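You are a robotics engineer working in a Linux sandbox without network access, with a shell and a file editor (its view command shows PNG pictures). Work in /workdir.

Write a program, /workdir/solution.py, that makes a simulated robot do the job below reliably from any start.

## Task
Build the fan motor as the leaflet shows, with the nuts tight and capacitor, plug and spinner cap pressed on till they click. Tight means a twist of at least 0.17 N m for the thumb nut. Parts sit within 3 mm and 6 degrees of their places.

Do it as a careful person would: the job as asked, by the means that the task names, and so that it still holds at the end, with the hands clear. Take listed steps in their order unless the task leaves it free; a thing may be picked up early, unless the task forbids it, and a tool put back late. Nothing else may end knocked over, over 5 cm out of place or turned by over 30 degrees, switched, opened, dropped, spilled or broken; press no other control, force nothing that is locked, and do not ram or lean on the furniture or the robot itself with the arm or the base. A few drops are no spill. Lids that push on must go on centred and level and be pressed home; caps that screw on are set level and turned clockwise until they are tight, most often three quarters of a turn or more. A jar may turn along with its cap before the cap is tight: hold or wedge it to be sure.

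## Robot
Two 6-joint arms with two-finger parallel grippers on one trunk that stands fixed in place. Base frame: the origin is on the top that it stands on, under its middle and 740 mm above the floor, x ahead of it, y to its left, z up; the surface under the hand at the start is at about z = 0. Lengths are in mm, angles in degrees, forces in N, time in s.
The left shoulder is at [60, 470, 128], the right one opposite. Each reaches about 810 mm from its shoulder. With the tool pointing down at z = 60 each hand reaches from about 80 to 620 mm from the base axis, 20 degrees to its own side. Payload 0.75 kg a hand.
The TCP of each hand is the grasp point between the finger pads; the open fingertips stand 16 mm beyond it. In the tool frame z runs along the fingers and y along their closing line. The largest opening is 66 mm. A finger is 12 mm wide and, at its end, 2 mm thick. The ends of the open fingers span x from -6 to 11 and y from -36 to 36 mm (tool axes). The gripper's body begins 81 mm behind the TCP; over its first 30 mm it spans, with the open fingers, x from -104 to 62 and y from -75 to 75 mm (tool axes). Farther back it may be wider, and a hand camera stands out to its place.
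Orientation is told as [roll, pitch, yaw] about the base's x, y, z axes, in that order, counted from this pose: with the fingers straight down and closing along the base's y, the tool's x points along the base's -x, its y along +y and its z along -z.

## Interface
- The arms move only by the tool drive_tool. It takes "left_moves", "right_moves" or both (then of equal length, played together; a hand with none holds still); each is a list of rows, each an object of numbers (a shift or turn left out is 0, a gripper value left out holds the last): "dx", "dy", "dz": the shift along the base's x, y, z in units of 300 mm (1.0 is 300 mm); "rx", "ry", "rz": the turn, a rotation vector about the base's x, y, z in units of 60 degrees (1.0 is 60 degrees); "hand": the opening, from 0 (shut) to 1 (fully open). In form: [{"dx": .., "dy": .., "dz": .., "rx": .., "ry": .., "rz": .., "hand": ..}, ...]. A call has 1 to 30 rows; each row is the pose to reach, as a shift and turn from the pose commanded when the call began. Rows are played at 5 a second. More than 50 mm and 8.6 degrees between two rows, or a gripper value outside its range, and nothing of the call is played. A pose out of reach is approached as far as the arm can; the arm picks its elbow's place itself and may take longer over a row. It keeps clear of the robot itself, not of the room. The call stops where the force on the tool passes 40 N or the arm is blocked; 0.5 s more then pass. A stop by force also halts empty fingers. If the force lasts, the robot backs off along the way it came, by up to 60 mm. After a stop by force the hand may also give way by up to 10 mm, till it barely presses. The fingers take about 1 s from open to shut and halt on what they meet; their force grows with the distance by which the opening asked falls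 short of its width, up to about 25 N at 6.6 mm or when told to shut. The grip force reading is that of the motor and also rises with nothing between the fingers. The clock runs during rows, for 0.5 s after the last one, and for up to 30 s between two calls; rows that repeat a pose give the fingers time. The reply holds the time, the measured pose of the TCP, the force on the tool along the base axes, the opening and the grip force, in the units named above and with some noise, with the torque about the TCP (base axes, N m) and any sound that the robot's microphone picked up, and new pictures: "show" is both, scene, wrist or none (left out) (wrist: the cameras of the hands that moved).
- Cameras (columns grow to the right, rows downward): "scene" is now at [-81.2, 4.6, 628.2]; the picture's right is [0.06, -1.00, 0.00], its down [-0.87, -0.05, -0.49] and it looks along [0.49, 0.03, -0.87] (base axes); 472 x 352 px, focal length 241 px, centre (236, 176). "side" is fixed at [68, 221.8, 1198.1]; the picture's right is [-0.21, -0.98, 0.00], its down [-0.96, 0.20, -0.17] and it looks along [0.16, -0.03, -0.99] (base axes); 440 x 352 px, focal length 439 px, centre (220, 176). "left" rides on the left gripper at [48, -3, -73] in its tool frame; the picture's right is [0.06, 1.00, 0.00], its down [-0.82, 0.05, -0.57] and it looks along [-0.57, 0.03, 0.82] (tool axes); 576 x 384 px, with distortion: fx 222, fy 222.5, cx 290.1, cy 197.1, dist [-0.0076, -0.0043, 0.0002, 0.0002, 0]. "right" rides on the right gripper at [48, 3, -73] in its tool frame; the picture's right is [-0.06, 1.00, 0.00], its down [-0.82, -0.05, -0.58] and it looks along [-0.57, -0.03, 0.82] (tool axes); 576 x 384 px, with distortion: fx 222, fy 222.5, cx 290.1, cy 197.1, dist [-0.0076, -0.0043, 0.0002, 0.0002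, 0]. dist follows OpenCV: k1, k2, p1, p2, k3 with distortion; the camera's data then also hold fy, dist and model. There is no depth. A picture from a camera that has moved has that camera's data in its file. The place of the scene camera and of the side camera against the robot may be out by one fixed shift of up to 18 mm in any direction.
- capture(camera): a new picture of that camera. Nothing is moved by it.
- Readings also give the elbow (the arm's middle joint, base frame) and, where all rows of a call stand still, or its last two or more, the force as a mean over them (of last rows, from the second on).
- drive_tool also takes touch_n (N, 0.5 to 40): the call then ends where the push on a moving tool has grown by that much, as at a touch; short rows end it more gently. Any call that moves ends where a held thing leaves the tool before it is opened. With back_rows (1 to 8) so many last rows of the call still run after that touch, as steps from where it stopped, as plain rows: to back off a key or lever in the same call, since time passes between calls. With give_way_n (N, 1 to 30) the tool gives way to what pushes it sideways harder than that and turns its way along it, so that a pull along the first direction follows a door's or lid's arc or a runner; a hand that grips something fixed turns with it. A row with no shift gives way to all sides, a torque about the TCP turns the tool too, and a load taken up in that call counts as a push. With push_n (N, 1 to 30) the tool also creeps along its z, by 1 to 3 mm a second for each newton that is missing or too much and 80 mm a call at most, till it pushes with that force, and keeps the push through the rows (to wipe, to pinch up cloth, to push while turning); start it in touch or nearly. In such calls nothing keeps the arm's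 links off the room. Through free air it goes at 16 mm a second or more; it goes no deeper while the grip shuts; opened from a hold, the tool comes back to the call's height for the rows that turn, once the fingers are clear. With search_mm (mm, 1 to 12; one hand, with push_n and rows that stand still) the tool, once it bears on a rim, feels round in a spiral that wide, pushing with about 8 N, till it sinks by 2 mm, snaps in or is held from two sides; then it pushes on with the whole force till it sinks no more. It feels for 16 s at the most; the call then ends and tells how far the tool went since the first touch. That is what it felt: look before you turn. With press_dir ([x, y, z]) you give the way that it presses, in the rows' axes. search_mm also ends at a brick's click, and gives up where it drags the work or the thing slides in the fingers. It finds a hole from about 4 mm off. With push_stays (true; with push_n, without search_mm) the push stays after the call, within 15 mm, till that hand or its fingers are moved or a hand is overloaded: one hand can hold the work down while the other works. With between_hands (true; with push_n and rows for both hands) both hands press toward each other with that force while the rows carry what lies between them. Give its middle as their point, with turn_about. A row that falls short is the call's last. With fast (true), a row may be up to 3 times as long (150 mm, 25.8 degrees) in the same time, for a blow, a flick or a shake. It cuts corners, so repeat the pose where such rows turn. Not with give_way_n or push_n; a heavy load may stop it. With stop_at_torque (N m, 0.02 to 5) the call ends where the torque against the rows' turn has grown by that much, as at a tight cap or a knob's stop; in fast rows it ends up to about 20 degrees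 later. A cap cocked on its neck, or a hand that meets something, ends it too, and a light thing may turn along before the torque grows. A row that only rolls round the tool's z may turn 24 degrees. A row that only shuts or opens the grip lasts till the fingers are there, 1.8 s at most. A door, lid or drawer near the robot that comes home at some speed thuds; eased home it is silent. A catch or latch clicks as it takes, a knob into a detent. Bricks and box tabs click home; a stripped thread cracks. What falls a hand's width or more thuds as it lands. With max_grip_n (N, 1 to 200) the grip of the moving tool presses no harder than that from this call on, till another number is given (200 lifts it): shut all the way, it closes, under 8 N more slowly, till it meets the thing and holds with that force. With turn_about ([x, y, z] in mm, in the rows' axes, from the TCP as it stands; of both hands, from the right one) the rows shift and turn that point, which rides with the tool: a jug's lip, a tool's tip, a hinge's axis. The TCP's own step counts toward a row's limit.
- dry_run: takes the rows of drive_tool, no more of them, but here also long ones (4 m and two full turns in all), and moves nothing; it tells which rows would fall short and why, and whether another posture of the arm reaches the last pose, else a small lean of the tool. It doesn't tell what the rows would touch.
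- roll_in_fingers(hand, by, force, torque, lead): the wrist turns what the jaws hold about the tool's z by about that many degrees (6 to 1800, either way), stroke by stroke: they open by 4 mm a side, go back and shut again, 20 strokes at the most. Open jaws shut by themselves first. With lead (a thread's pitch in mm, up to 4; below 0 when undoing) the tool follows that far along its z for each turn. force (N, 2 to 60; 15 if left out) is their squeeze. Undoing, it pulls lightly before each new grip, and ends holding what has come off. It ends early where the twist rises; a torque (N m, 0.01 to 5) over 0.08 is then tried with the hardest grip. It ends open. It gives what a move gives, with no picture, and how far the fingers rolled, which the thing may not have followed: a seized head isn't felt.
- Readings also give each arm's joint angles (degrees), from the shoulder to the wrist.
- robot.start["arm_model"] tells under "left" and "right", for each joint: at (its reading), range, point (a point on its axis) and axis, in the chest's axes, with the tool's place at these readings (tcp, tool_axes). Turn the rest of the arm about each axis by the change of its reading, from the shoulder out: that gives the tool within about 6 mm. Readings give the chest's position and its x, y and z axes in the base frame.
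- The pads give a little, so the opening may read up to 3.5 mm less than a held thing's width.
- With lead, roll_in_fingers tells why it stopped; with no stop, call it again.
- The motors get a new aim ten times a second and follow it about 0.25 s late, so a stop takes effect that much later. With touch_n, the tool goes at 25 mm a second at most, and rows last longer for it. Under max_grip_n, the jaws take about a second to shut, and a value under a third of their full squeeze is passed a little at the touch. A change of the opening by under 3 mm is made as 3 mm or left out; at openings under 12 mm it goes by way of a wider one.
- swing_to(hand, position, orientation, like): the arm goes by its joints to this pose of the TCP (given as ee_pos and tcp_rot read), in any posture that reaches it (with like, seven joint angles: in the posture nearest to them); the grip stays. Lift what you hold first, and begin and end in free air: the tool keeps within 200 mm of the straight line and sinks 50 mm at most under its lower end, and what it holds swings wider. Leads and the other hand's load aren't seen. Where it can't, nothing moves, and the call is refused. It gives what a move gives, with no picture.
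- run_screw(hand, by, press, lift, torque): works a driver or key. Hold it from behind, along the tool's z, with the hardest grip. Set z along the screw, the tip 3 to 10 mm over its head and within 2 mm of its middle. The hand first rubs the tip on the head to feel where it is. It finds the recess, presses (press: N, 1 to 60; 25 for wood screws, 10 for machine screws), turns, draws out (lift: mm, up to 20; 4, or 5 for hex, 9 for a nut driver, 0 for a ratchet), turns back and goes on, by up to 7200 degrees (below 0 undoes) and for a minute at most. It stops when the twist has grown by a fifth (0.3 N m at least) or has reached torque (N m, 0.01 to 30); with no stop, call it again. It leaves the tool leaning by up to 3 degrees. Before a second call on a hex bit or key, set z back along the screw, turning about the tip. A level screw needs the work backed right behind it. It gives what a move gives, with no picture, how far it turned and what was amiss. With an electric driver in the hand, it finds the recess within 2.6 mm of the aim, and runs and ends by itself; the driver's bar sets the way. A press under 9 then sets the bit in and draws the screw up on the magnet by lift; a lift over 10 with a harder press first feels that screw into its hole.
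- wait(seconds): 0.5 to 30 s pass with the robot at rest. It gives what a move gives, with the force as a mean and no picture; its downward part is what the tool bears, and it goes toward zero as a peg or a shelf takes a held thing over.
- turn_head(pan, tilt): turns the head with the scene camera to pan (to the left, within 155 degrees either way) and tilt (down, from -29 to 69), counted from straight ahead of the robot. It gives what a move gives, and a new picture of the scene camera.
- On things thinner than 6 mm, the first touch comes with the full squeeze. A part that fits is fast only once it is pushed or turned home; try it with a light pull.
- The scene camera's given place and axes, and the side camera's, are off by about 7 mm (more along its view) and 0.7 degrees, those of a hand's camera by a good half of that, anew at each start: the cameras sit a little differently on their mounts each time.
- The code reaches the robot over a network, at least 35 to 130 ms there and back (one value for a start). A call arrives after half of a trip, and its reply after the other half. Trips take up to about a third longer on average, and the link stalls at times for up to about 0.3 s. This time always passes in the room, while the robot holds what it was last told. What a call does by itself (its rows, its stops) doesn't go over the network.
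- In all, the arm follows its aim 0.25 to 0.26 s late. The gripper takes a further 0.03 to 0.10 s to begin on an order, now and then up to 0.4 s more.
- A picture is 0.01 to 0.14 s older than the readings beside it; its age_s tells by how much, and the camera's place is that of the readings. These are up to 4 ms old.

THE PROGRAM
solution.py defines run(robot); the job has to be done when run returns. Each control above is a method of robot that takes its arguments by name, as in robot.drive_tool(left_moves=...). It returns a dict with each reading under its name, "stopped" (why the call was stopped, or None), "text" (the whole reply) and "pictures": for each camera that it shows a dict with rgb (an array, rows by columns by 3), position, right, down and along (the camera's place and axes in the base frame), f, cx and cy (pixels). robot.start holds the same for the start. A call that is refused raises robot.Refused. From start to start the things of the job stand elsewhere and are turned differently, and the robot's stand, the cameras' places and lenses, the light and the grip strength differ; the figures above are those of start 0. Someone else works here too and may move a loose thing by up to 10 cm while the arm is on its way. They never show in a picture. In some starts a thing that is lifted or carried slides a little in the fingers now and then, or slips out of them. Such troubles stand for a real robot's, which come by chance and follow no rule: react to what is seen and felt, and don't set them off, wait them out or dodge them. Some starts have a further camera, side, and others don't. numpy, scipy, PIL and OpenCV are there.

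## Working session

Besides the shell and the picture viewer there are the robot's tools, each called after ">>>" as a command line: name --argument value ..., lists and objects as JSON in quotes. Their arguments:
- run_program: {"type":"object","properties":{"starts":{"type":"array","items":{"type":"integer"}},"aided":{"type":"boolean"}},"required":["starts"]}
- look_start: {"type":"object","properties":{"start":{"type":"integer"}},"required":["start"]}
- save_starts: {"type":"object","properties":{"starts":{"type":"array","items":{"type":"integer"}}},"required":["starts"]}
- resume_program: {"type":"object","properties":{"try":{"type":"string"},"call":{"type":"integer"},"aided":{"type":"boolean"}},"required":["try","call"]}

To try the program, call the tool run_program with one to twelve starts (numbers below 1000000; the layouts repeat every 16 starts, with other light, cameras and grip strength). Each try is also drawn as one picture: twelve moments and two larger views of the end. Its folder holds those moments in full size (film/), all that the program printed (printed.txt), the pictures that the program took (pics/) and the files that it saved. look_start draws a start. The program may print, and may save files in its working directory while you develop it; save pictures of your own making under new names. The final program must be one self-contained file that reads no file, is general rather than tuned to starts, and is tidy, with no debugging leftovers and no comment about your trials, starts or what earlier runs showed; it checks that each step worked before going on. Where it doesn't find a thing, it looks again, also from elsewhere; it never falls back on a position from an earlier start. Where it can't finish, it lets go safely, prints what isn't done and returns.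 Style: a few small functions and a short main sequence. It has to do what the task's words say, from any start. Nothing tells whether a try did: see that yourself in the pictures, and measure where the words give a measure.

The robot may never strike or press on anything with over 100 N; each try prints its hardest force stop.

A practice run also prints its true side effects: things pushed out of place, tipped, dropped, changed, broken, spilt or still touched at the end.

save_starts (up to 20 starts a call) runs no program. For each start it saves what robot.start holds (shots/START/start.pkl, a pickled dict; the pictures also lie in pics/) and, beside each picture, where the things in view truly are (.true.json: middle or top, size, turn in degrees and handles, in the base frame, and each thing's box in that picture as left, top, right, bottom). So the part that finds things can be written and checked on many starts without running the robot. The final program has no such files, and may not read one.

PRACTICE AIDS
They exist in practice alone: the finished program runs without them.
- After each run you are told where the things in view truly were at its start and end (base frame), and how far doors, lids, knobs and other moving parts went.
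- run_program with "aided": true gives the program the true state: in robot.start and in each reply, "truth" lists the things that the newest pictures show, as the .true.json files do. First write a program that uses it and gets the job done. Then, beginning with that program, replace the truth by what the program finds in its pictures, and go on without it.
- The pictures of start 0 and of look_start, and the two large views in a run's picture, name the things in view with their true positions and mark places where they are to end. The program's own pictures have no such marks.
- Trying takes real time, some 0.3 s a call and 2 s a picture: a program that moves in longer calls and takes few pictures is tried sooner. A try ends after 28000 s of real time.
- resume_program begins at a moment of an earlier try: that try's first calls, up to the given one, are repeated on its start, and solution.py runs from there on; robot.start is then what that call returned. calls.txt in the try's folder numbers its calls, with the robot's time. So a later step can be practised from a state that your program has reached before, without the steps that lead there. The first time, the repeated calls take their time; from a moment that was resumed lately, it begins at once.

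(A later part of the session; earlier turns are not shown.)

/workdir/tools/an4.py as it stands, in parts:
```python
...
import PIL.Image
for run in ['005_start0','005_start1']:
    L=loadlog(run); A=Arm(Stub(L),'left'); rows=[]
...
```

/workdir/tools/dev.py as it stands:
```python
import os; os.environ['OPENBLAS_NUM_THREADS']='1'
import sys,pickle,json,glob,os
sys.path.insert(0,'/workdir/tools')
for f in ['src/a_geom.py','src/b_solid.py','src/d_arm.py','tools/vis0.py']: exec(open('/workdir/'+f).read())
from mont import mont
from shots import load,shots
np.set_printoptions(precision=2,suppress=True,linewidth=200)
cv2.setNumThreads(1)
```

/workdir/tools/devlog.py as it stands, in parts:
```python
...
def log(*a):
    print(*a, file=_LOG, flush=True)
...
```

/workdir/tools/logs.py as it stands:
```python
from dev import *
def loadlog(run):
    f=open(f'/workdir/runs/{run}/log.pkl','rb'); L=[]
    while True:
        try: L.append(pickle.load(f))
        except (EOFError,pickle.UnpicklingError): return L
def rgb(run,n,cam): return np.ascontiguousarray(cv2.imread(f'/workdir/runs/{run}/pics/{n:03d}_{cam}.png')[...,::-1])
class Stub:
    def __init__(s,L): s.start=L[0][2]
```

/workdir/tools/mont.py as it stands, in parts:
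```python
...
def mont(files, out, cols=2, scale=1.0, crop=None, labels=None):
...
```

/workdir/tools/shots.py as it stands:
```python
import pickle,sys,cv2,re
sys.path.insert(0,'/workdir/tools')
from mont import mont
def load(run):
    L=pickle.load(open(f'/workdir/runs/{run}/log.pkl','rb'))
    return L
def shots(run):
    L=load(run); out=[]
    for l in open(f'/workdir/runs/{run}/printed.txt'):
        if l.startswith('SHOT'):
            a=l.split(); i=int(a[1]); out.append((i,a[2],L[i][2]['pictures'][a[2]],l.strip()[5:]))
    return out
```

```bash
cd /workdir && ls runs/005_start0/pics | grep png | tr '\n' ' '; tail -3 runs/005_start0/calls.txt; python3 - <<'E'
import sys; sys.path.insert(0,'tools')
from logs import *
L=loadlog('005_start0')
for n in (99,120,123,131,133,139): print(n,L[n][2]['stopped'],'|',L[n][2]['text'].split('head pan')[1][:400].replace('\n',' | '),'\n')
print(L[144][2])
E
```

```text
000_left.png 000_right.png 000_scene.png 000_side.png 116_left.png 134_left.png 141_left.png 146_left.png 171_right.png 173_right.png 175_right.png 177_right.png 180_right.png 182_right.png 184_right.png 188_right.png 190_right.png 192_right.png 161 229.3 s capture
162 232.7 s drive_tool
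163 232.8 s capture
99 stopped in row 4 (left hand): the force on the tool changed by as much as was asked; the commanded pose now lies on the row's line, as far along as the tool got | , tilt: [3.3, 60.5] | stopped in row 4 (left hand): the force on the tool changed by as much as was asked; the commanded pose now lies on the row's line, as far along as the tool got 

120 stopped in row 4 (left hand): the force on the tool passed its limit at 48 N (the readings are from after the stop); the commanded pose is now the measured one | , tilt: [3.3, 60.5] | stops so far: 1, the hardest at 48 N | stopped in row 4 (left hand): the force on the tool passed its limit at 48 N (the readings are from after the stop); the commanded pose is now the measured one 

123 stopped in row 3 (left hand): the force on the tool passed its limit at 51 N (the readings are from after the stop); the commanded pose is now the measured one | , tilt: [3.3, 60.5] | stops so far: 4, the hardest at 51 N | stopped in row 3 (left hand): the force on the tool passed its limit at 51 N (the readings are from after the stop); the commanded pose is now the measured one 

131 None | , tilt: [3.3, 60.5] | stops so far: 4, the hardest at 51 N 

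133 None | , tilt: [3.3, 60.5] | stops so far: 4, the hardest at 51 N 

139 None | , tilt: [3.3, 60.5] | stops so far: 4, the hardest at 51 N 

{'stopped': None, 'text': 'taken', 'taken': '', 'truth': [{'name': 'motor bearing', 'centre': [335.0, -163.0, 17.0], 'size': [30.0, 30.0, 9.0], 'yaw': -141.0, 'tilt': 0, 'foot_top_z': [12.0, 21.0]}, {'name': 'stator yoke', 'centre': [187.0, 283.0, 13.0], 'size': [104.0, 104.0, 26.0], 'yaw': 146.0, 'tilt': 0, 'foot_top_z': [0.0, 26.0]}, {'name': 'red wound pole', 'centre': [444.0, 149.0, 26.0], 'size': [28.0, 28.0, 51.0], 'yaw': -32.0, 'tilt': 0, 'foot_top_z': [0.0, 51.0]}, {'name': 'yellow wound pole', 'centre': [318.0, -324.0, 26.0], 'size': [28.0, 28.0, 51.0], 'yaw': -176.0, 'tilt': 0, 'foot_top_z': [0.0, 51.0]}, {'name': 'red wound pole', 'centre': [172.0, -84.0, 26.0], 'size': [28.0, 28.0, 51.0], 'yaw': -23.0, 'tilt': 0, 'foot_top_z': [0.0, 51.0]}, {'name': 'yellow wound pole', 'centre': [159.0, 16.0, 26.0], 'size': [28.0, 28.0, 51.0], 'yaw': 40.0, 'tilt': 0, 'foot_top_z': [0.0, 51.0]}, {'name': 'rotor', 'centre': [487.0, -215.0, 71.0], 'size': [42.0, 42.0, 142.0], 'yaw': 118.0, 'tilt': 0, 'foot_top_z': [0.0, 142.0]}, {'name': 'brass spacer', 'centre': [252.0, 72.0, 17.0], 'size': [18.0, 18.0, 14.0], 'yaw': 73.0, 'tilt': 0, 'foot_top_z': [10.0, 24.0]}, {'name': 'motor bearing', 'centre': [415.0, 72.0, 5.0], 'size': [30.0, 30.0, 9.0], 'yaw': 11.0, 'tilt': 0, 'foot_top_z': [0.0, 9.0]}, {'name': 'front end shield', 'centre': [401.0, 283.0, 19.0], 'size': [105.0, 105.0, 39.0], 'yaw': 63.0, 'tilt': 0, 'foot_top_z': [0.0, 39.0]}, {'name': 'drive collar', 'centre': [480.0, -298.0, 5.0], 'size': [22.0, 22.0, 10.0], 'yaw': -21.0, 'tilt': 0, 'foot_top_z': [0.0, 10.0]}, {'name': 'fan impeller', 'centre': [407.0, 558.0, 13.0], 'size': [175.0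, 187.0, 26.0], 'yaw': 11.0, 'tilt': 0, 'foot_top_z': [0.0, 26.0]}, {'name': 'thumb nut', 'centre': [171.0, 77.0, 8.0], 'size': [23.0, 23.0, 15.0], 'yaw': 36.0, 'tilt': 0, 'foot_top_z': [0.0, 15.0]}, {'name': 'thumb nut', 'centre': [249.0, 137.0, 18.0], 'size': [23.0, 23.0, 15.0], 'yaw': 157.0, 'tilt': 0, 'foot_top_z': [10.0, 25.0]}, {'name': 'thumb nut', 'centre': [138.0, 135.0, 8.0], 'size': [23.0, 23.0, 15.0], 'yaw': -25.0, 'tilt': 0, 'foot_top_z': [0.0, 15.0]}, {'name': 'thumb nut', 'centre': [203.0, 134.0, 8.0], 'size': [23.0, 23.0, 15.0], 'yaw': 96.0, 'tilt': 0, 'foot_top_z': [0.0, 15.0]}], 'pictures': {'right': {'position': array([ 248.6, -175.7,  195.2]), 'right': array([-1.  ,  0.03,  0.06]), 'down': array([0.07, 0.1 , 0.99]), 'along': array([ 0.03,  0.99, -0.1 ]), 'f': 222.0, 'cx': 290.1, 'cy': 197.1, 'fy': 222.5, 'dist': array([-0.01, -0.  ,  0.  ,  0.  ,  0.  ]), 'model': 'radial', 'age_s': 0.1}}}
```

```bash
cd /workdir && cat > tools/logs.py <<'E'
from dev import *
def loadlog(run):
    f=open(f'/workdir/runs/{run}/log.pkl','rb'); L=[]
    while True:
        try: L.append(pickle.load(f))
        except (EOFError,pickle.UnpicklingError): break
    for cam in ('left','right','scene','side'):
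        fs=sorted(glob.glob(f'/workdir/runs/{run}/pics/*_{cam}.png'),key=lambda f:int(os.path.basename(f).split('_')[0]))
        ps=[l[2]['pictures'][cam] for l in L if cam in l[2]['pictures']]
        for p,f in zip(ps,fs): p['file']=f
    return L
def withrgb(p): return dict(p,rgb=np.ascontiguousarray(cv2.imread(p['file'])[...,::-1]))
def full(o): return dict(o,pictures={k:withrgb(p) for k,p in o['pictures'].items() if 'file' in p})
class Stub:
    def __init__(s,L): s.start=L[0][2]
E
python3 - <<'E'
import sys; sys.path.insert(0,'tools')
from logs import *
L=loadlog('005_start0')
print({k:v for k,v in L[139][2].items() if not k.startswith(('left_','right_','truth','text','chest'))}); print(L[139][2]['text'][-300:])
ns=[int(l.split()[1]) for l in open('runs/005_start0/dev.txt') if l.startswith('SHOT')]
mont([cv2.convertScaleAbs(withrgb(L[n][2]['pictures']['right'])['rgb'][::-1,::-1,::-1],alpha=1.8)[:300,140:440] for n in ns[:8]+ns[9:]],'view/a.png',3,1.9,labels=[str(n) for n in ns])
E
```

```text
{'stopped': None, 'time_s': 189.8, "left joints allow a turn about the tool's z of": [10.0, -150.0], 'the left tool went since the first touch': [-5.2, 0.3, 0.1], 'head pan, tilt': [3.3, 60.5], 'stops so far': '4, the hardest at 51 N', 'pictures': {}}
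]
left joints allow a turn about the tool's z of: [10.0, -150.0]
the left tool went since the first touch: [-5.2, 0.3, 0.1]
chest position: [0.1, 0.1, 127.9]
chest axes: [[1.0, 0.0, 0.0001], [0.0, 1.0, 0.0002], [-0.0001, -0.0002, 1.0]]
head pan, tilt: [3.3, 60.5]
stops so far: 4, the hardest at 51 N
```

View /workdir/view/a.png

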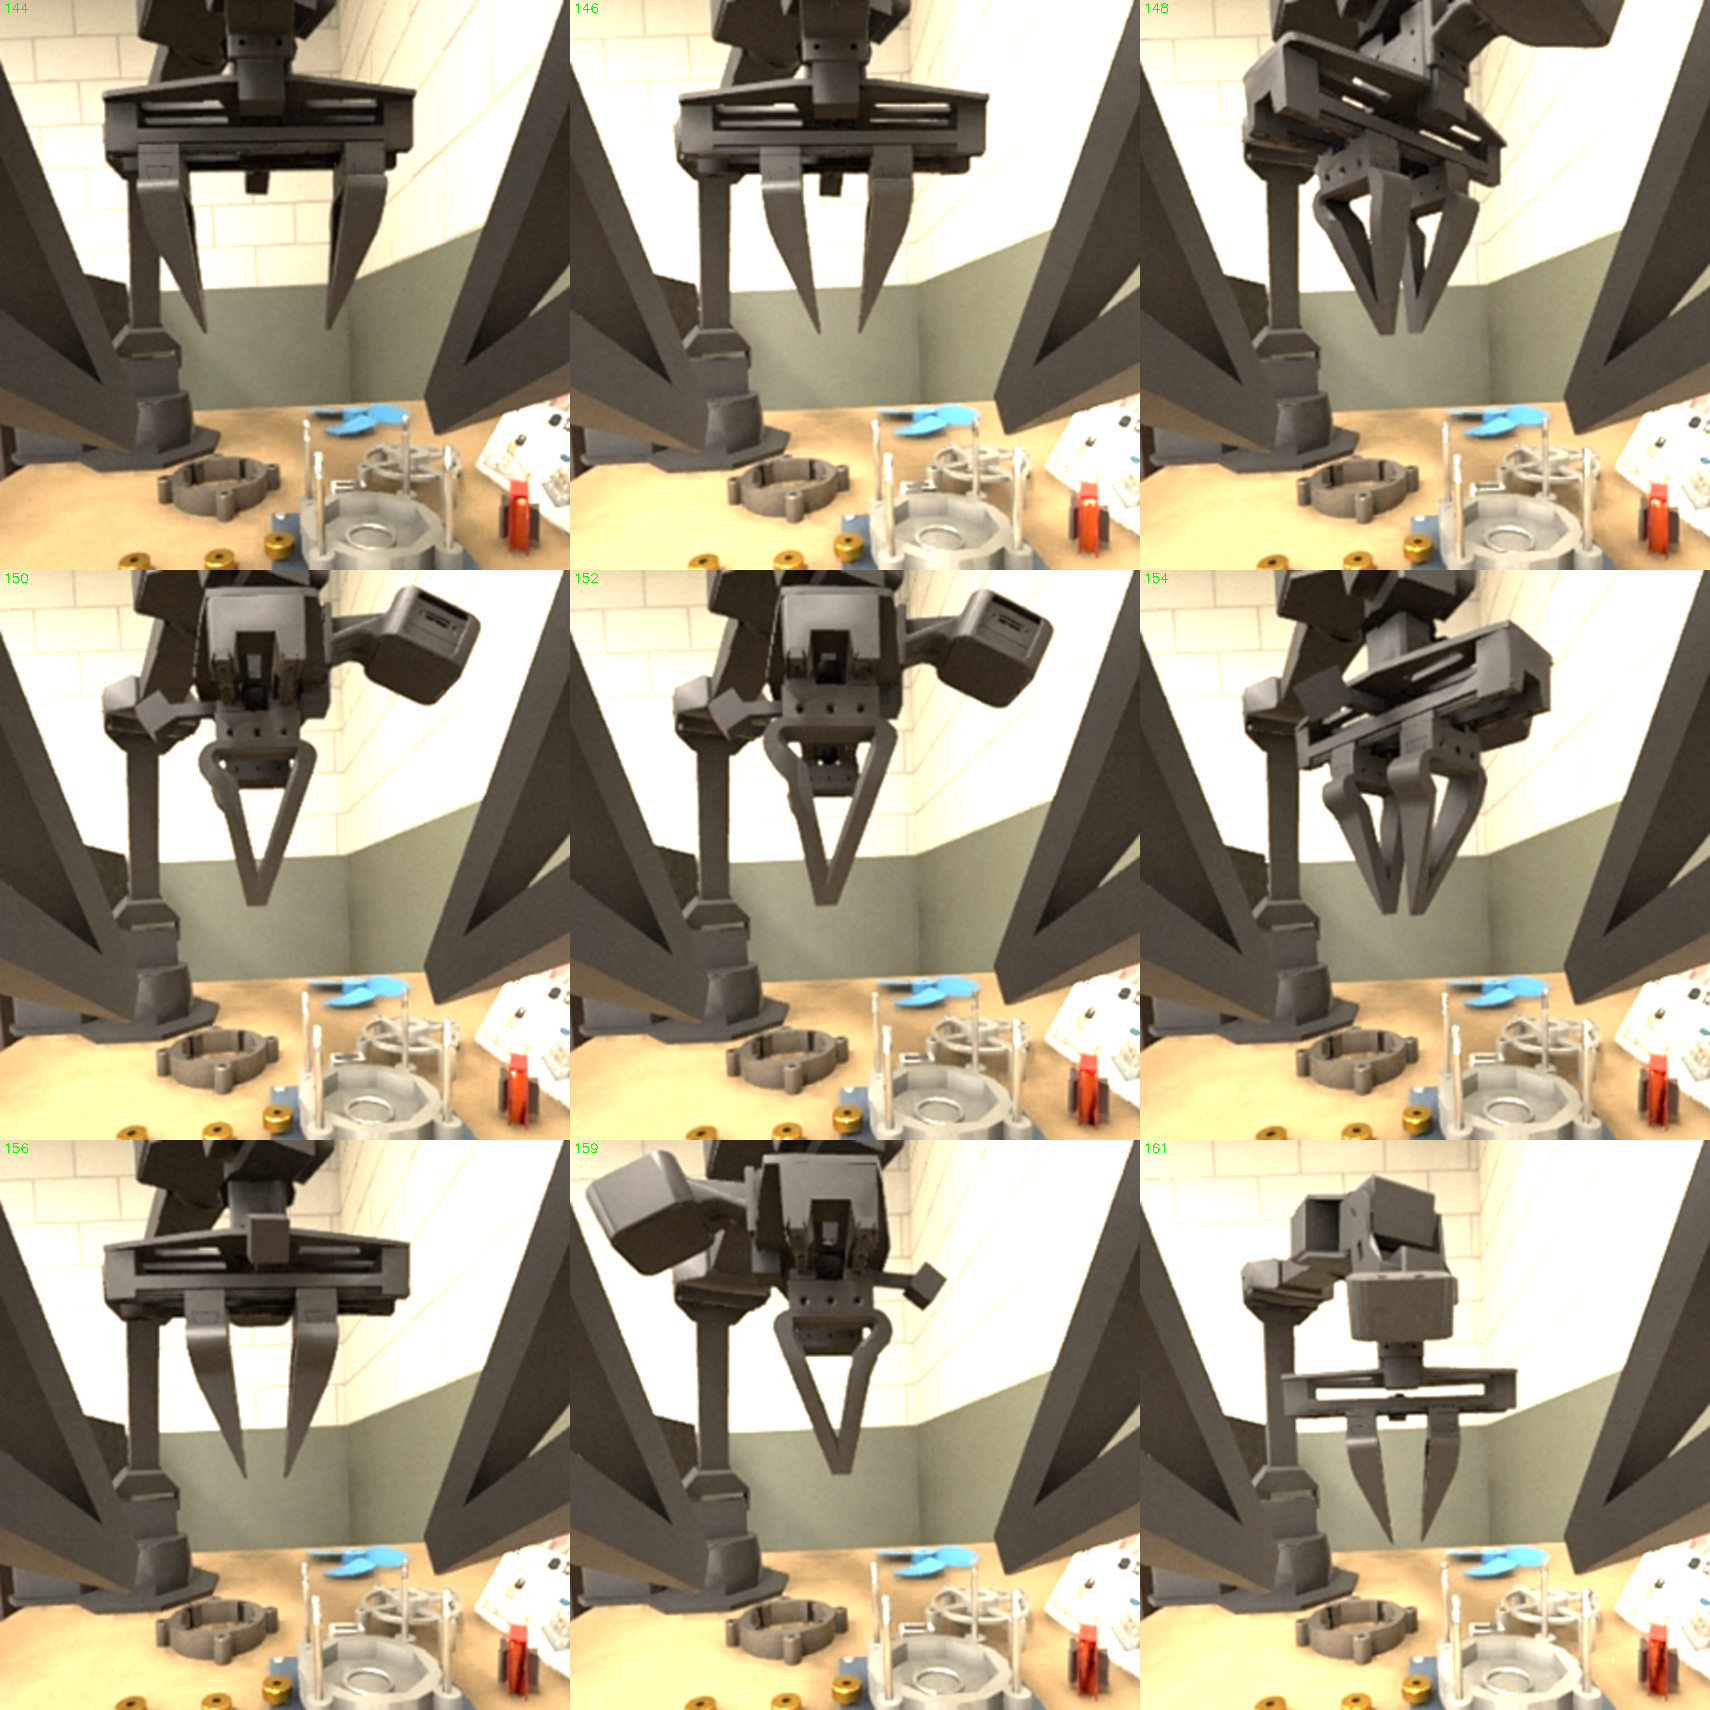

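>>> run_program --starts '[0,1,2,4,5,6,7,8]'

```text
start 0: the program ran to its end; ended at 88 s after 32 calls; force stops 0; side effects: none; picture: runs/006_start0/film.png
truly, at the start (base frame, mm): motor bearing middle [335.0, -163.0, 17.0], turned -141.0 degrees; stator yoke middle [187.0, 283.0, 13.0], turned 146.0 degrees; red wound pole middle [444.0, 149.0, 26.0], turned -32.0 degrees; yellow wound pole middle [318.0, -324.0, 26.0], turned -176.0 degrees; red wound pole middle [172.0, -84.0, 26.0], turned -23.0 degrees; yellow wound pole middle [159.0, 16.0, 26.0], turned 40.0 degrees; rotor middle [487.0, -215.0, 71.0], turned 118.0 degrees; brass spacer middle [252.0, 72.0, 17.0], turned 73.0 degrees; motor bearing middle [415.0, 72.0, 5.0], turned 11.0 degrees; front end shield middle [401.0, 283.0, 19.0], turned 63.0 degrees; drive collar middle [480.0, -298.0, 5.0], turned -21.0 degrees; fan impeller middle [407.0, 558.0, 13.0], turned 11.0 degrees; thumb nut middle [171.0, 77.0, 8.0], turned 36.0 degrees; thumb nut middle [249.0, 137.0, 18.0], turned 157.0 degrees; thumb nut middle [138.0, 135.0, 8.0], turned -25.0 degrees; thumb nut middle [203.0, 134.0, 8.0], turned 96.0 degrees
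truly, at the end (base frame, mm): motor bearing middle [335.0, -163.0, 17.0], turned -141.0 degrees; stator yoke middle [187.0, 283.0, 13.0], turned 146.0 degrees; red wound pole middle [444.0, 149.0, 26.0], turned -32.0 degrees; yellow wound pole middle [318.0, -324.0, 26.0], turned -176.0 degrees; red wound pole middle [172.0, -84.0, 26.0], turned -23.0 degrees; yellow wound pole middle [159.0, 16.0, 26.0], turned 40.0 degrees; rotor middle [487.0, -215.0, 71.0], turned 118.0 degrees; brass spacer middle [252.0, 72.0, 17.0], turned 73.0 degrees; motor bearing middle [415.0, 72.0, 5.0], turned 11.0 degrees; front end shield middle [401.0, 283.0, 19.0], turned 63.0 degrees; drive collar middle [480.0, -298.0, 5.0], turned -21.0 degrees; fan impeller middle [407.0, 558.0, 13.0], turned 11.0 degrees; thumb nut middle [171.0, 77.0, 8.0], turned 36.0 degrees; thumb nut middle [249.0, 137.0, 18.0], turned 157.0 degrees; thumb nut middle [138.0, 135.0, 8.0], turned -25.0 degrees; thumb nut middle [203.0, 134.0, 8.0], turned 96.0 degrees

start 1: the program ran to its end; ended at 89 s after 32 calls; force stops 0; side effects: none; picture: runs/006_start1/film.png
truly, at the start (base frame, mm): motor bearing middle [453.0, 52.0, 5.0], turned -93.0 degrees; stator yoke middle [159.0, 297.0, 13.0], turned -92.0 degrees; red wound pole middle [313.0, -189.0, 38.0], turned -152.0 degrees; yellow wound pole middle [450.0, -309.0, 26.0], turned 37.0 degrees; red wound pole middle [240.0, -20.0, 38.0], turned 100.0 degrees; yellow wound pole middle [162.0, -23.0, 26.0], turned 40.0 degrees; rotor middle [280.0, -322.0, 71.0], turned 124.0 degrees; brass spacer middle [381.0, -109.0, 19.0], turned 175.0 degrees; motor bearing middle [407.0, 155.0, 10.0], turned -31.0 degrees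; front end shield middle [401.0, 288.0, 19.0], turned 72.0 degrees; drive collar middle [332.0, 17.0, 5.0], turned -173.0 degrees; fan impeller middle [341.0, 508.0, 13.0], turned -12.0 degrees; thumb nut middle [463.0, -95.0, 8.0], turned 78.0 degrees; thumb nut middle [160.0, 125.0, 8.0], turned 56.0 degrees; thumb nut middle [186.0, -175.0, 8.0], turned -20.0 degrees; thumb nut middle [163.0, -247.0, 8.0], turned -37.0 degrees
truly, at the end (base frame, mm): motor bearing middle [453.0, 52.0, 5.0], turned -93.0 degrees; stator yoke middle [159.0, 297.0, 13.0], turned -92.0 degrees; red wound pole middle [313.0, -189.0, 38.0], turned -152.0 degrees; yellow wound pole middle [450.0, -309.0, 26.0], turned 37.0 degrees; red wound pole middle [240.0, -20.0, 38.0], turned 100.0 degrees; yellow wound pole middle [162.0, -23.0, 26.0], turned 40.0 degrees; rotor middle [280.0, -322.0, 71.0], turned 124.0 degrees; brass spacer middle [381.0, -109.0, 19.0], turned 175.0 degrees; motor bearing middle [407.0, 155.0, 10.0], turned -31.0 degrees; front end shield middle [401.0, 288.0, 19.0], turned 72.0 degrees; drive collar middle [332.0, 17.0, 5.0], turned -173.0 degrees; fan impeller middle [341.0, 508.0, 13.0], turned -12.0 degrees; thumb nut middle [463.0, -95.0, 8.0], turned 78.0 degrees; thumb nut middle [160.0, 125.0, 8.0], turned 56.0 degrees; thumb nut middle [186.0, -175.0, 8.0], turned -20.0 degrees; thumb nut middle [163.0, -247.0, 8.0], turned -37.0 degrees

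start 2: the program ran to its end; ended at 88 s after 32 calls; force stops 0; side effects: none; picture: runs/006_start2/film.png
truly, at the start (base frame, mm): motor bearing middle [115.0, -12.0, 5.0], turned -37.0 degrees; stator yoke middle [80.0, 277.0, 13.0], turned -37.0 degrees; red wound pole middle [138.0, 231.0, 14.0], turned 2.0 degrees; yellow wound pole middle [254.0, -242.0, 38.0], turned -19.0 degrees; red wound pole middle [286.0, -79.0, 38.0], turned 82.0 degrees; yellow wound pole middle [358.0, -270.0, 38.0], turned -81.0 degrees; rotor middle [114.0, -253.0, 71.0], turned 136.0 degrees; brass spacer middle [385.0, 67.0, 7.0], turned -124.0 degrees; motor bearing middle [335.0, 85.0, 15.0], turned 21.0 degrees; front end shield middle [287.0, 313.0, 19.0], turned 123.0 degrees; drive collar middle [58.0, 86.0, 5.0], turned 6.0 degrees; fan impeller middle [247.0, 515.0, 13.0], turned -110.0 degrees; thumb nut middle [307.0, -228.0, 20.0], turned 79.0 degrees; thumb nut middle [339.0, -361.0, 8.0], turned 168.0 degrees; thumb nut middle [84.0, -133.0, 8.0], turned 20.0 degrees; thumb nut middle [221.0, -343.0, 10.0], turned 45.0 degrees
truly, at the end (base frame, mm): motor bearing middle [115.0, -12.0, 5.0], turned -37.0 degrees; stator yoke middle [80.0, 277.0, 13.0], turned -37.0 degrees; red wound pole middle [138.0, 231.0, 14.0], turned 2.0 degrees; yellow wound pole middle [254.0, -242.0, 38.0], turned -19.0 degrees; red wound pole middle [286.0, -79.0, 38.0], turned 82.0 degrees; yellow wound pole middle [358.0, -270.0, 38.0], turned -81.0 degrees; rotor middle [114.0, -253.0, 71.0], turned 136.0 degrees; brass spacer middle [385.0, 67.0, 7.0], turned -124.0 degrees; motor bearing middle [335.0, 85.0, 15.0], turned 21.0 degrees;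 front end shield middle [287.0, 313.0, 19.0], turned 123.0 degrees; drive collar middle [58.0, 86.0, 5.0], turned 6.0 degrees; fan impeller middle [247.0, 515.0, 13.0], turned -110.0 degrees; thumb nut middle [307.0, -228.0, 20.0], turned 79.0 degrees; thumb nut middle [339.0, -361.0, 8.0], turned 168.0 degrees; thumb nut middle [84.0, -133.0, 8.0], turned 20.0 degrees; thumb nut middle [221.0, -343.0, 10.0], turned 45.0 degrees

start 4: the program ran to its end; ended at 90 s after 32 calls; force stops 0; side effects: none; picture: runs/006_start4/film.png
truly, at the start (base frame, mm): motor bearing middle [532.0, -167.0, 5.0], turned 129.0 degrees; stator yoke middle [163.0, 317.0, 13.0], turned -167.0 degrees; red wound pole middle [178.0, 141.0, 26.0], turned -4.0 degrees; yellow wound pole middle [162.0, -34.0, 26.0], turned 94.0 degrees; red wound pole middle [476.0, -192.0, 26.0], turned 172.0 degrees; yellow wound pole middle [302.0, -155.0, 38.0], turned 4.0 degrees; rotor middle [328.0, -276.0, 71.0], turned 48.0 degrees; brass spacer middle [302.0, -57.0, 19.0], turned 149.0 degrees; motor bearing middle [235.0, 204.0, 11.0], turned 101.0 degrees; front end shield middle [338.0, 385.0, 19.0], turned -112.0 degrees; drive collar middle [107.0, 157.0, 5.0], turned -46.0 degrees; fan impeller middle [349.0, 593.0, 13.0], turned -109.0 degrees; thumb nut middle [408.0, 274.0, 8.0], turned -13.0 degrees; thumb nut middle [179.0, -201.0, 11.0], turned -86.0 degrees; thumb nut middle [450.0, -20.0, 8.0], turned 58.0 degrees; thumb nut middle [427.0, -120.0, 20.0], turned -131.0 degrees
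truly, at the end (base frame, mm): motor bearing middle [532.0, -167.0, 5.0], turned 129.0 degrees; stator yoke middle [163.0, 317.0, 13.0], turned -167.0 degrees; red wound pole middle [178.0, 141.0, 26.0], turned -4.0 degrees; yellow wound pole middle [162.0, -34.0, 26.0], turned 94.0 degrees; red wound pole middle [476.0, -192.0, 26.0], turned 172.0 degrees; yellow wound pole middle [302.0, -155.0, 38.0], turned 4.0 degrees; rotor middle [328.0, -276.0, 71.0], turned 48.0 degrees; brass spacer middle [302.0, -57.0, 19.0], turned 149.0 degrees; motor bearing middle [235.0, 204.0, 11.0], turned 101.0 degrees; front end shield middle [338.0, 385.0, 19.0], turned -112.0 degrees; drive collar middle [107.0, 157.0, 5.0], turned -46.0 degrees; fan impeller middle [349.0, 593.0, 13.0], turned -109.0 degrees; thumb nut middle [408.0, 274.0, 8.0], turned -13.0 degrees; thumb nut middle [179.0, -201.0, 11.0], turned -86.0 degrees; thumb nut middle [450.0, -20.0, 8.0], turned 58.0 degrees; thumb nut middle [427.0, -120.0, 20.0], turned -131.0 degrees

start 5: the program ran to its end; ended at 91 s after 32 calls; force stops 0; side effects: none; picture: runs/006_start5/film.png
truly, at the start (base frame, mm): motor bearing middle [389.0, 261.0, 15.0], turned 169.0 degrees; stator yoke middle [122.0, 252.0, 13.0], turned -79.0 degrees; red wound pole middle [179.0, 148.0, 26.0], turned 102.0 degrees; yellow wound pole middle [457.0, -164.0, 26.0], turned 45.0 degrees; red wound pole middle [378.0, -203.0, 26.0], turned 93.0 degrees; yellow wound pole middle [308.0, -194.0, 26.0], turned -80.0 degrees; rotor middle [424.0, 39.0, 83.0], turned 104.0 degrees; brass spacer middle [429.0, 119.0, 7.0], turned 102.0 degrees; motor bearing middle [319.0, 81.0, 17.0], turned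 66.0 degrees; front end shield middle [334.0, 429.0, 19.0], turned -87.0 degrees; fan impeller middle [332.0, 623.0, 13.0], turned -93.0 degrees; thumb nut middle [143.0, 24.0, 8.0], turned 54.0 degrees; thumb nut middle [286.0, -94.0, 20.0], turned -45.0 degrees; thumb nut middle [138.0, -64.0, 8.0], turned -2.0 degrees; thumb nut middle [447.0, -105.0, 8.0], turned -11.0 degrees; fan capacitor middle [419.0, 170.0, 8.0], turned -171.0 degrees
truly, at the end (base frame, mm): motor bearing middle [389.0, 261.0, 15.0], turned 169.0 degrees; stator yoke middle [122.0, 252.0, 13.0], turned -79.0 degrees; red wound pole middle [179.0, 148.0, 26.0], turned 102.0 degrees; yellow wound pole middle [457.0, -164.0, 26.0], turned 45.0 degrees; red wound pole middle [378.0, -203.0, 26.0], turned 93.0 degrees; yellow wound pole middle [308.0, -194.0, 26.0], turned -80.0 degrees; rotor middle [424.0, 39.0, 83.0], turned 104.0 degrees; brass spacer middle [429.0, 119.0, 7.0], turned 102.0 degrees; motor bearing middle [319.0, 81.0, 17.0], turned 66.0 degrees; front end shield middle [334.0, 429.0, 19.0], turned -87.0 degrees; drive collar middle [211.0, 110.0, 11.0], turned -176.0 degrees; fan impeller middle [332.0, 623.0, 13.0], turned -93.0 degrees; thumb nut middle [143.0, 24.0, 8.0], turned 54.0 degrees; thumb nut middle [286.0, -94.0, 20.0], turned -45.0 degrees; thumb nut middle [138.0, -64.0, 8.0], turned -2.0 degrees; thumb nut middle [447.0, -105.0, 8.0], turned -11.0 degrees

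start 6: the program ran to its end; ended at 87 s after 32 calls; force stops 0; side effects: none; picture: runs/006_start6/film.png
truly, at the start (base frame, mm): motor bearing middle [226.0, 159.0, 5.0], turned 136.0 degrees; stator yoke middle [236.0, 325.0, 13.0], turned -143.0 degrees; red wound pole middle [501.0, -124.0, 26.0], turned -40.0 degrees; yellow wound pole middle [390.0, 31.0, 26.0], turned 53.0 degrees; red wound pole middle [357.0, -204.0, 38.0], turned -100.0 degrees; yellow wound pole middle [258.0, -93.0, 38.0], turned 3.0 degrees; rotor middle [426.0, -319.0, 71.0], turned -75.0 degrees; brass spacer middle [456.0, -150.0, 7.0], turned -79.0 degrees; motor bearing middle [411.0, 212.0, 5.0], turned 179.0 degrees; front end shield middle [386.0, 341.0, 19.0], turned -80.0 degrees; drive collar middle [81.0, -157.0, 5.0], turned 119.0 degrees; fan impeller middle [357.0, 550.0, 13.0], turned -16.0 degrees; thumb nut middle [377.0, -97.0, 20.0], turned 114.0 degrees; thumb nut middle [161.0, -37.0, 8.0], turned 101.0 degrees; thumb nut middle [281.0, -282.0, 20.0], turned 119.0 degrees; thumb nut middle [424.0, 99.0, 8.0], turned 45.0 degrees
truly, at the end (base frame, mm): motor bearing middle [226.0, 159.0, 5.0], turned 136.0 degrees; stator yoke middle [236.0, 325.0, 13.0], turned -143.0 degrees; red wound pole middle [501.0, -124.0, 26.0], turned -40.0 degrees; yellow wound pole middle [390.0, 31.0, 26.0], turned 53.0 degrees; red wound pole middle [357.0, -204.0, 38.0], turned -100.0 degrees; yellow wound pole middle [258.0, -93.0, 38.0], turned 3.0 degrees; rotor middle [426.0, -319.0, 71.0], turned -75.0 degrees; brass spacer middle [456.0, -150.0, 7.0], turned -79.0 degrees; motor bearing middle [411.0, 212.0, 5.0], turned 179.0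 degrees; front end shield middle [386.0, 341.0, 19.0], turned -80.0 degrees; drive collar middle [81.0, -157.0, 5.0], turned 119.0 degrees; fan impeller middle [357.0, 550.0, 13.0], turned -16.0 degrees; thumb nut middle [377.0, -97.0, 20.0], turned 114.0 degrees; thumb nut middle [161.0, -37.0, 8.0], turned 101.0 degrees; thumb nut middle [281.0, -282.0, 20.0], turned 119.0 degrees; thumb nut middle [424.0, 99.0, 8.0], turned 45.0 degrees

start 7: the program ran to its end; ended at 88 s after 32 calls; force stops 0; side effects: none; picture: runs/006_start7/film.png
truly, at the start (base frame, mm): motor bearing middle [186.0, 153.0, 5.0], turned -165.0 degrees; stator yoke middle [189.0, 313.0, 13.0], turned 5.0 degrees; red wound pole middle [176.0, -234.0, 26.0], turned 148.0 degrees; yellow wound pole middle [241.0, -126.0, 38.0], turned -90.0 degrees; red wound pole middle [264.0, 33.0, 26.0], turned 80.0 degrees; yellow wound pole middle [317.0, -219.0, 38.0], turned -127.0 degrees; rotor middle [110.0, -28.0, 21.0], turned -85.0 degrees; brass spacer middle [142.0, -134.0, 7.0], turned -139.0 degrees; motor bearing middle [232.0, -196.0, 17.0], turned 42.0 degrees; front end shield middle [351.0, 312.0, 19.0], turned 36.0 degrees; drive collar middle [228.0, 172.0, 11.0], turned -92.0 degrees; fan impeller middle [351.0, 557.0, 13.0], turned 132.0 degrees; thumb nut middle [166.0, 94.0, 8.0], turned -40.0 degrees; thumb nut middle [359.0, -136.0, 20.0], turned 61.0 degrees; thumb nut middle [432.0, -326.0, 8.0], turned 171.0 degrees; thumb nut middle [450.0, -25.0, 8.0], turned -56.0 degrees
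truly, at the end (base frame, mm): motor bearing middle [186.0, 153.0, 5.0], turned -165.0 degrees; stator yoke middle [189.0, 313.0, 13.0], turned 5.0 degrees; red wound pole middle [176.0, -234.0, 26.0], turned 148.0 degrees; yellow wound pole middle [241.0, -126.0, 38.0], turned -90.0 degrees; red wound pole middle [264.0, 33.0, 26.0], turned 80.0 degrees; yellow wound pole middle [317.0, -219.0, 38.0], turned -127.0 degrees; rotor middle [110.0, -28.0, 21.0], turned -85.0 degrees; brass spacer middle [142.0, -134.0, 7.0], turned -139.0 degrees; motor bearing middle [232.0, -196.0, 17.0], turned 42.0 degrees; front end shield middle [351.0, 312.0, 19.0], turned 36.0 degrees; drive collar middle [228.0, 172.0, 11.0], turned -92.0 degrees; fan impeller middle [351.0, 557.0, 13.0], turned 132.0 degrees; thumb nut middle [166.0, 94.0, 8.0], turned -40.0 degrees; thumb nut middle [359.0, -136.0, 20.0], turned 61.0 degrees; thumb nut middle [432.0, -326.0, 8.0], turned 171.0 degrees; thumb nut middle [450.0, -25.0, 8.0], turned -56.0 degrees

start 8: the program ran to its end; ended at 88 s after 32 calls; force stops 0; side effects: none; picture: runs/006_start8/film.png
truly, at the start (base frame, mm): motor bearing middle [446.0, 87.0, 10.0], turned -175.0 degrees; stator yoke middle [246.0, 366.0, 13.0], turned -73.0 degrees; red wound pole middle [194.0, -51.0, 26.0], turned 128.0 degrees; yellow wound pole middle [187.0, -136.0, 26.0], turned 69.0 degrees; red wound pole middle [191.0, 23.0, 26.0], turned 133.0 degrees; yellow wound pole middle [539.0, -125.0, 14.0], turned -109.0 degrees; rotor middle [483.0, -155.0, 83.0], turned 174.0 degrees; brass spacer middle [512.0, 153.0, 7.0], turned -156.0 degrees; motor bearing middle [259.0, 156.0, 5.0], turned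 22.0 degrees; front end shield middle [397.0, 374.0, 19.0], turned -116.0 degrees; drive collar middle [203.0, 169.0, 5.0], turned -25.0 degrees; fan impeller middle [309.0, 621.0, 13.0], turned -116.0 degrees; thumb nut middle [340.0, -62.0, 20.0], turned 50.0 degrees; thumb nut middle [330.0, -265.0, 8.0], turned 147.0 degrees; thumb nut middle [388.0, -247.0, 8.0], turned 1.0 degrees; thumb nut middle [416.0, 23.0, 20.0], turned -55.0 degrees
truly, at the end (base frame, mm): motor bearing middle [446.0, 87.0, 10.0], turned -175.0 degrees; stator yoke middle [246.0, 366.0, 13.0], turned -73.0 degrees; red wound pole middle [194.0, -51.0, 26.0], turned 128.0 degrees; yellow wound pole middle [187.0, -136.0, 26.0], turned 69.0 degrees; red wound pole middle [191.0, 23.0, 26.0], turned 133.0 degrees; yellow wound pole middle [539.0, -125.0, 14.0], turned -109.0 degrees; rotor middle [483.0, -155.0, 83.0], turned 174.0 degrees; brass spacer middle [512.0, 153.0, 7.0], turned -156.0 degrees; motor bearing middle [259.0, 156.0, 5.0], turned 22.0 degrees; front end shield middle [397.0, 374.0, 19.0], turned -116.0 degrees; drive collar middle [203.0, 169.0, 5.0], turned -25.0 degrees; fan impeller middle [309.0, 621.0, 13.0], turned -116.0 degrees; thumb nut middle [340.0, -62.0, 20.0], turned 50.0 degrees; thumb nut middle [330.0, -265.0, 8.0], turned 147.0 degrees; thumb nut middle [388.0, -247.0, 8.0], turned 1.0 degrees; thumb nut middle [416.0, 23.0, 20.0], turned -55.0 degrees
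```

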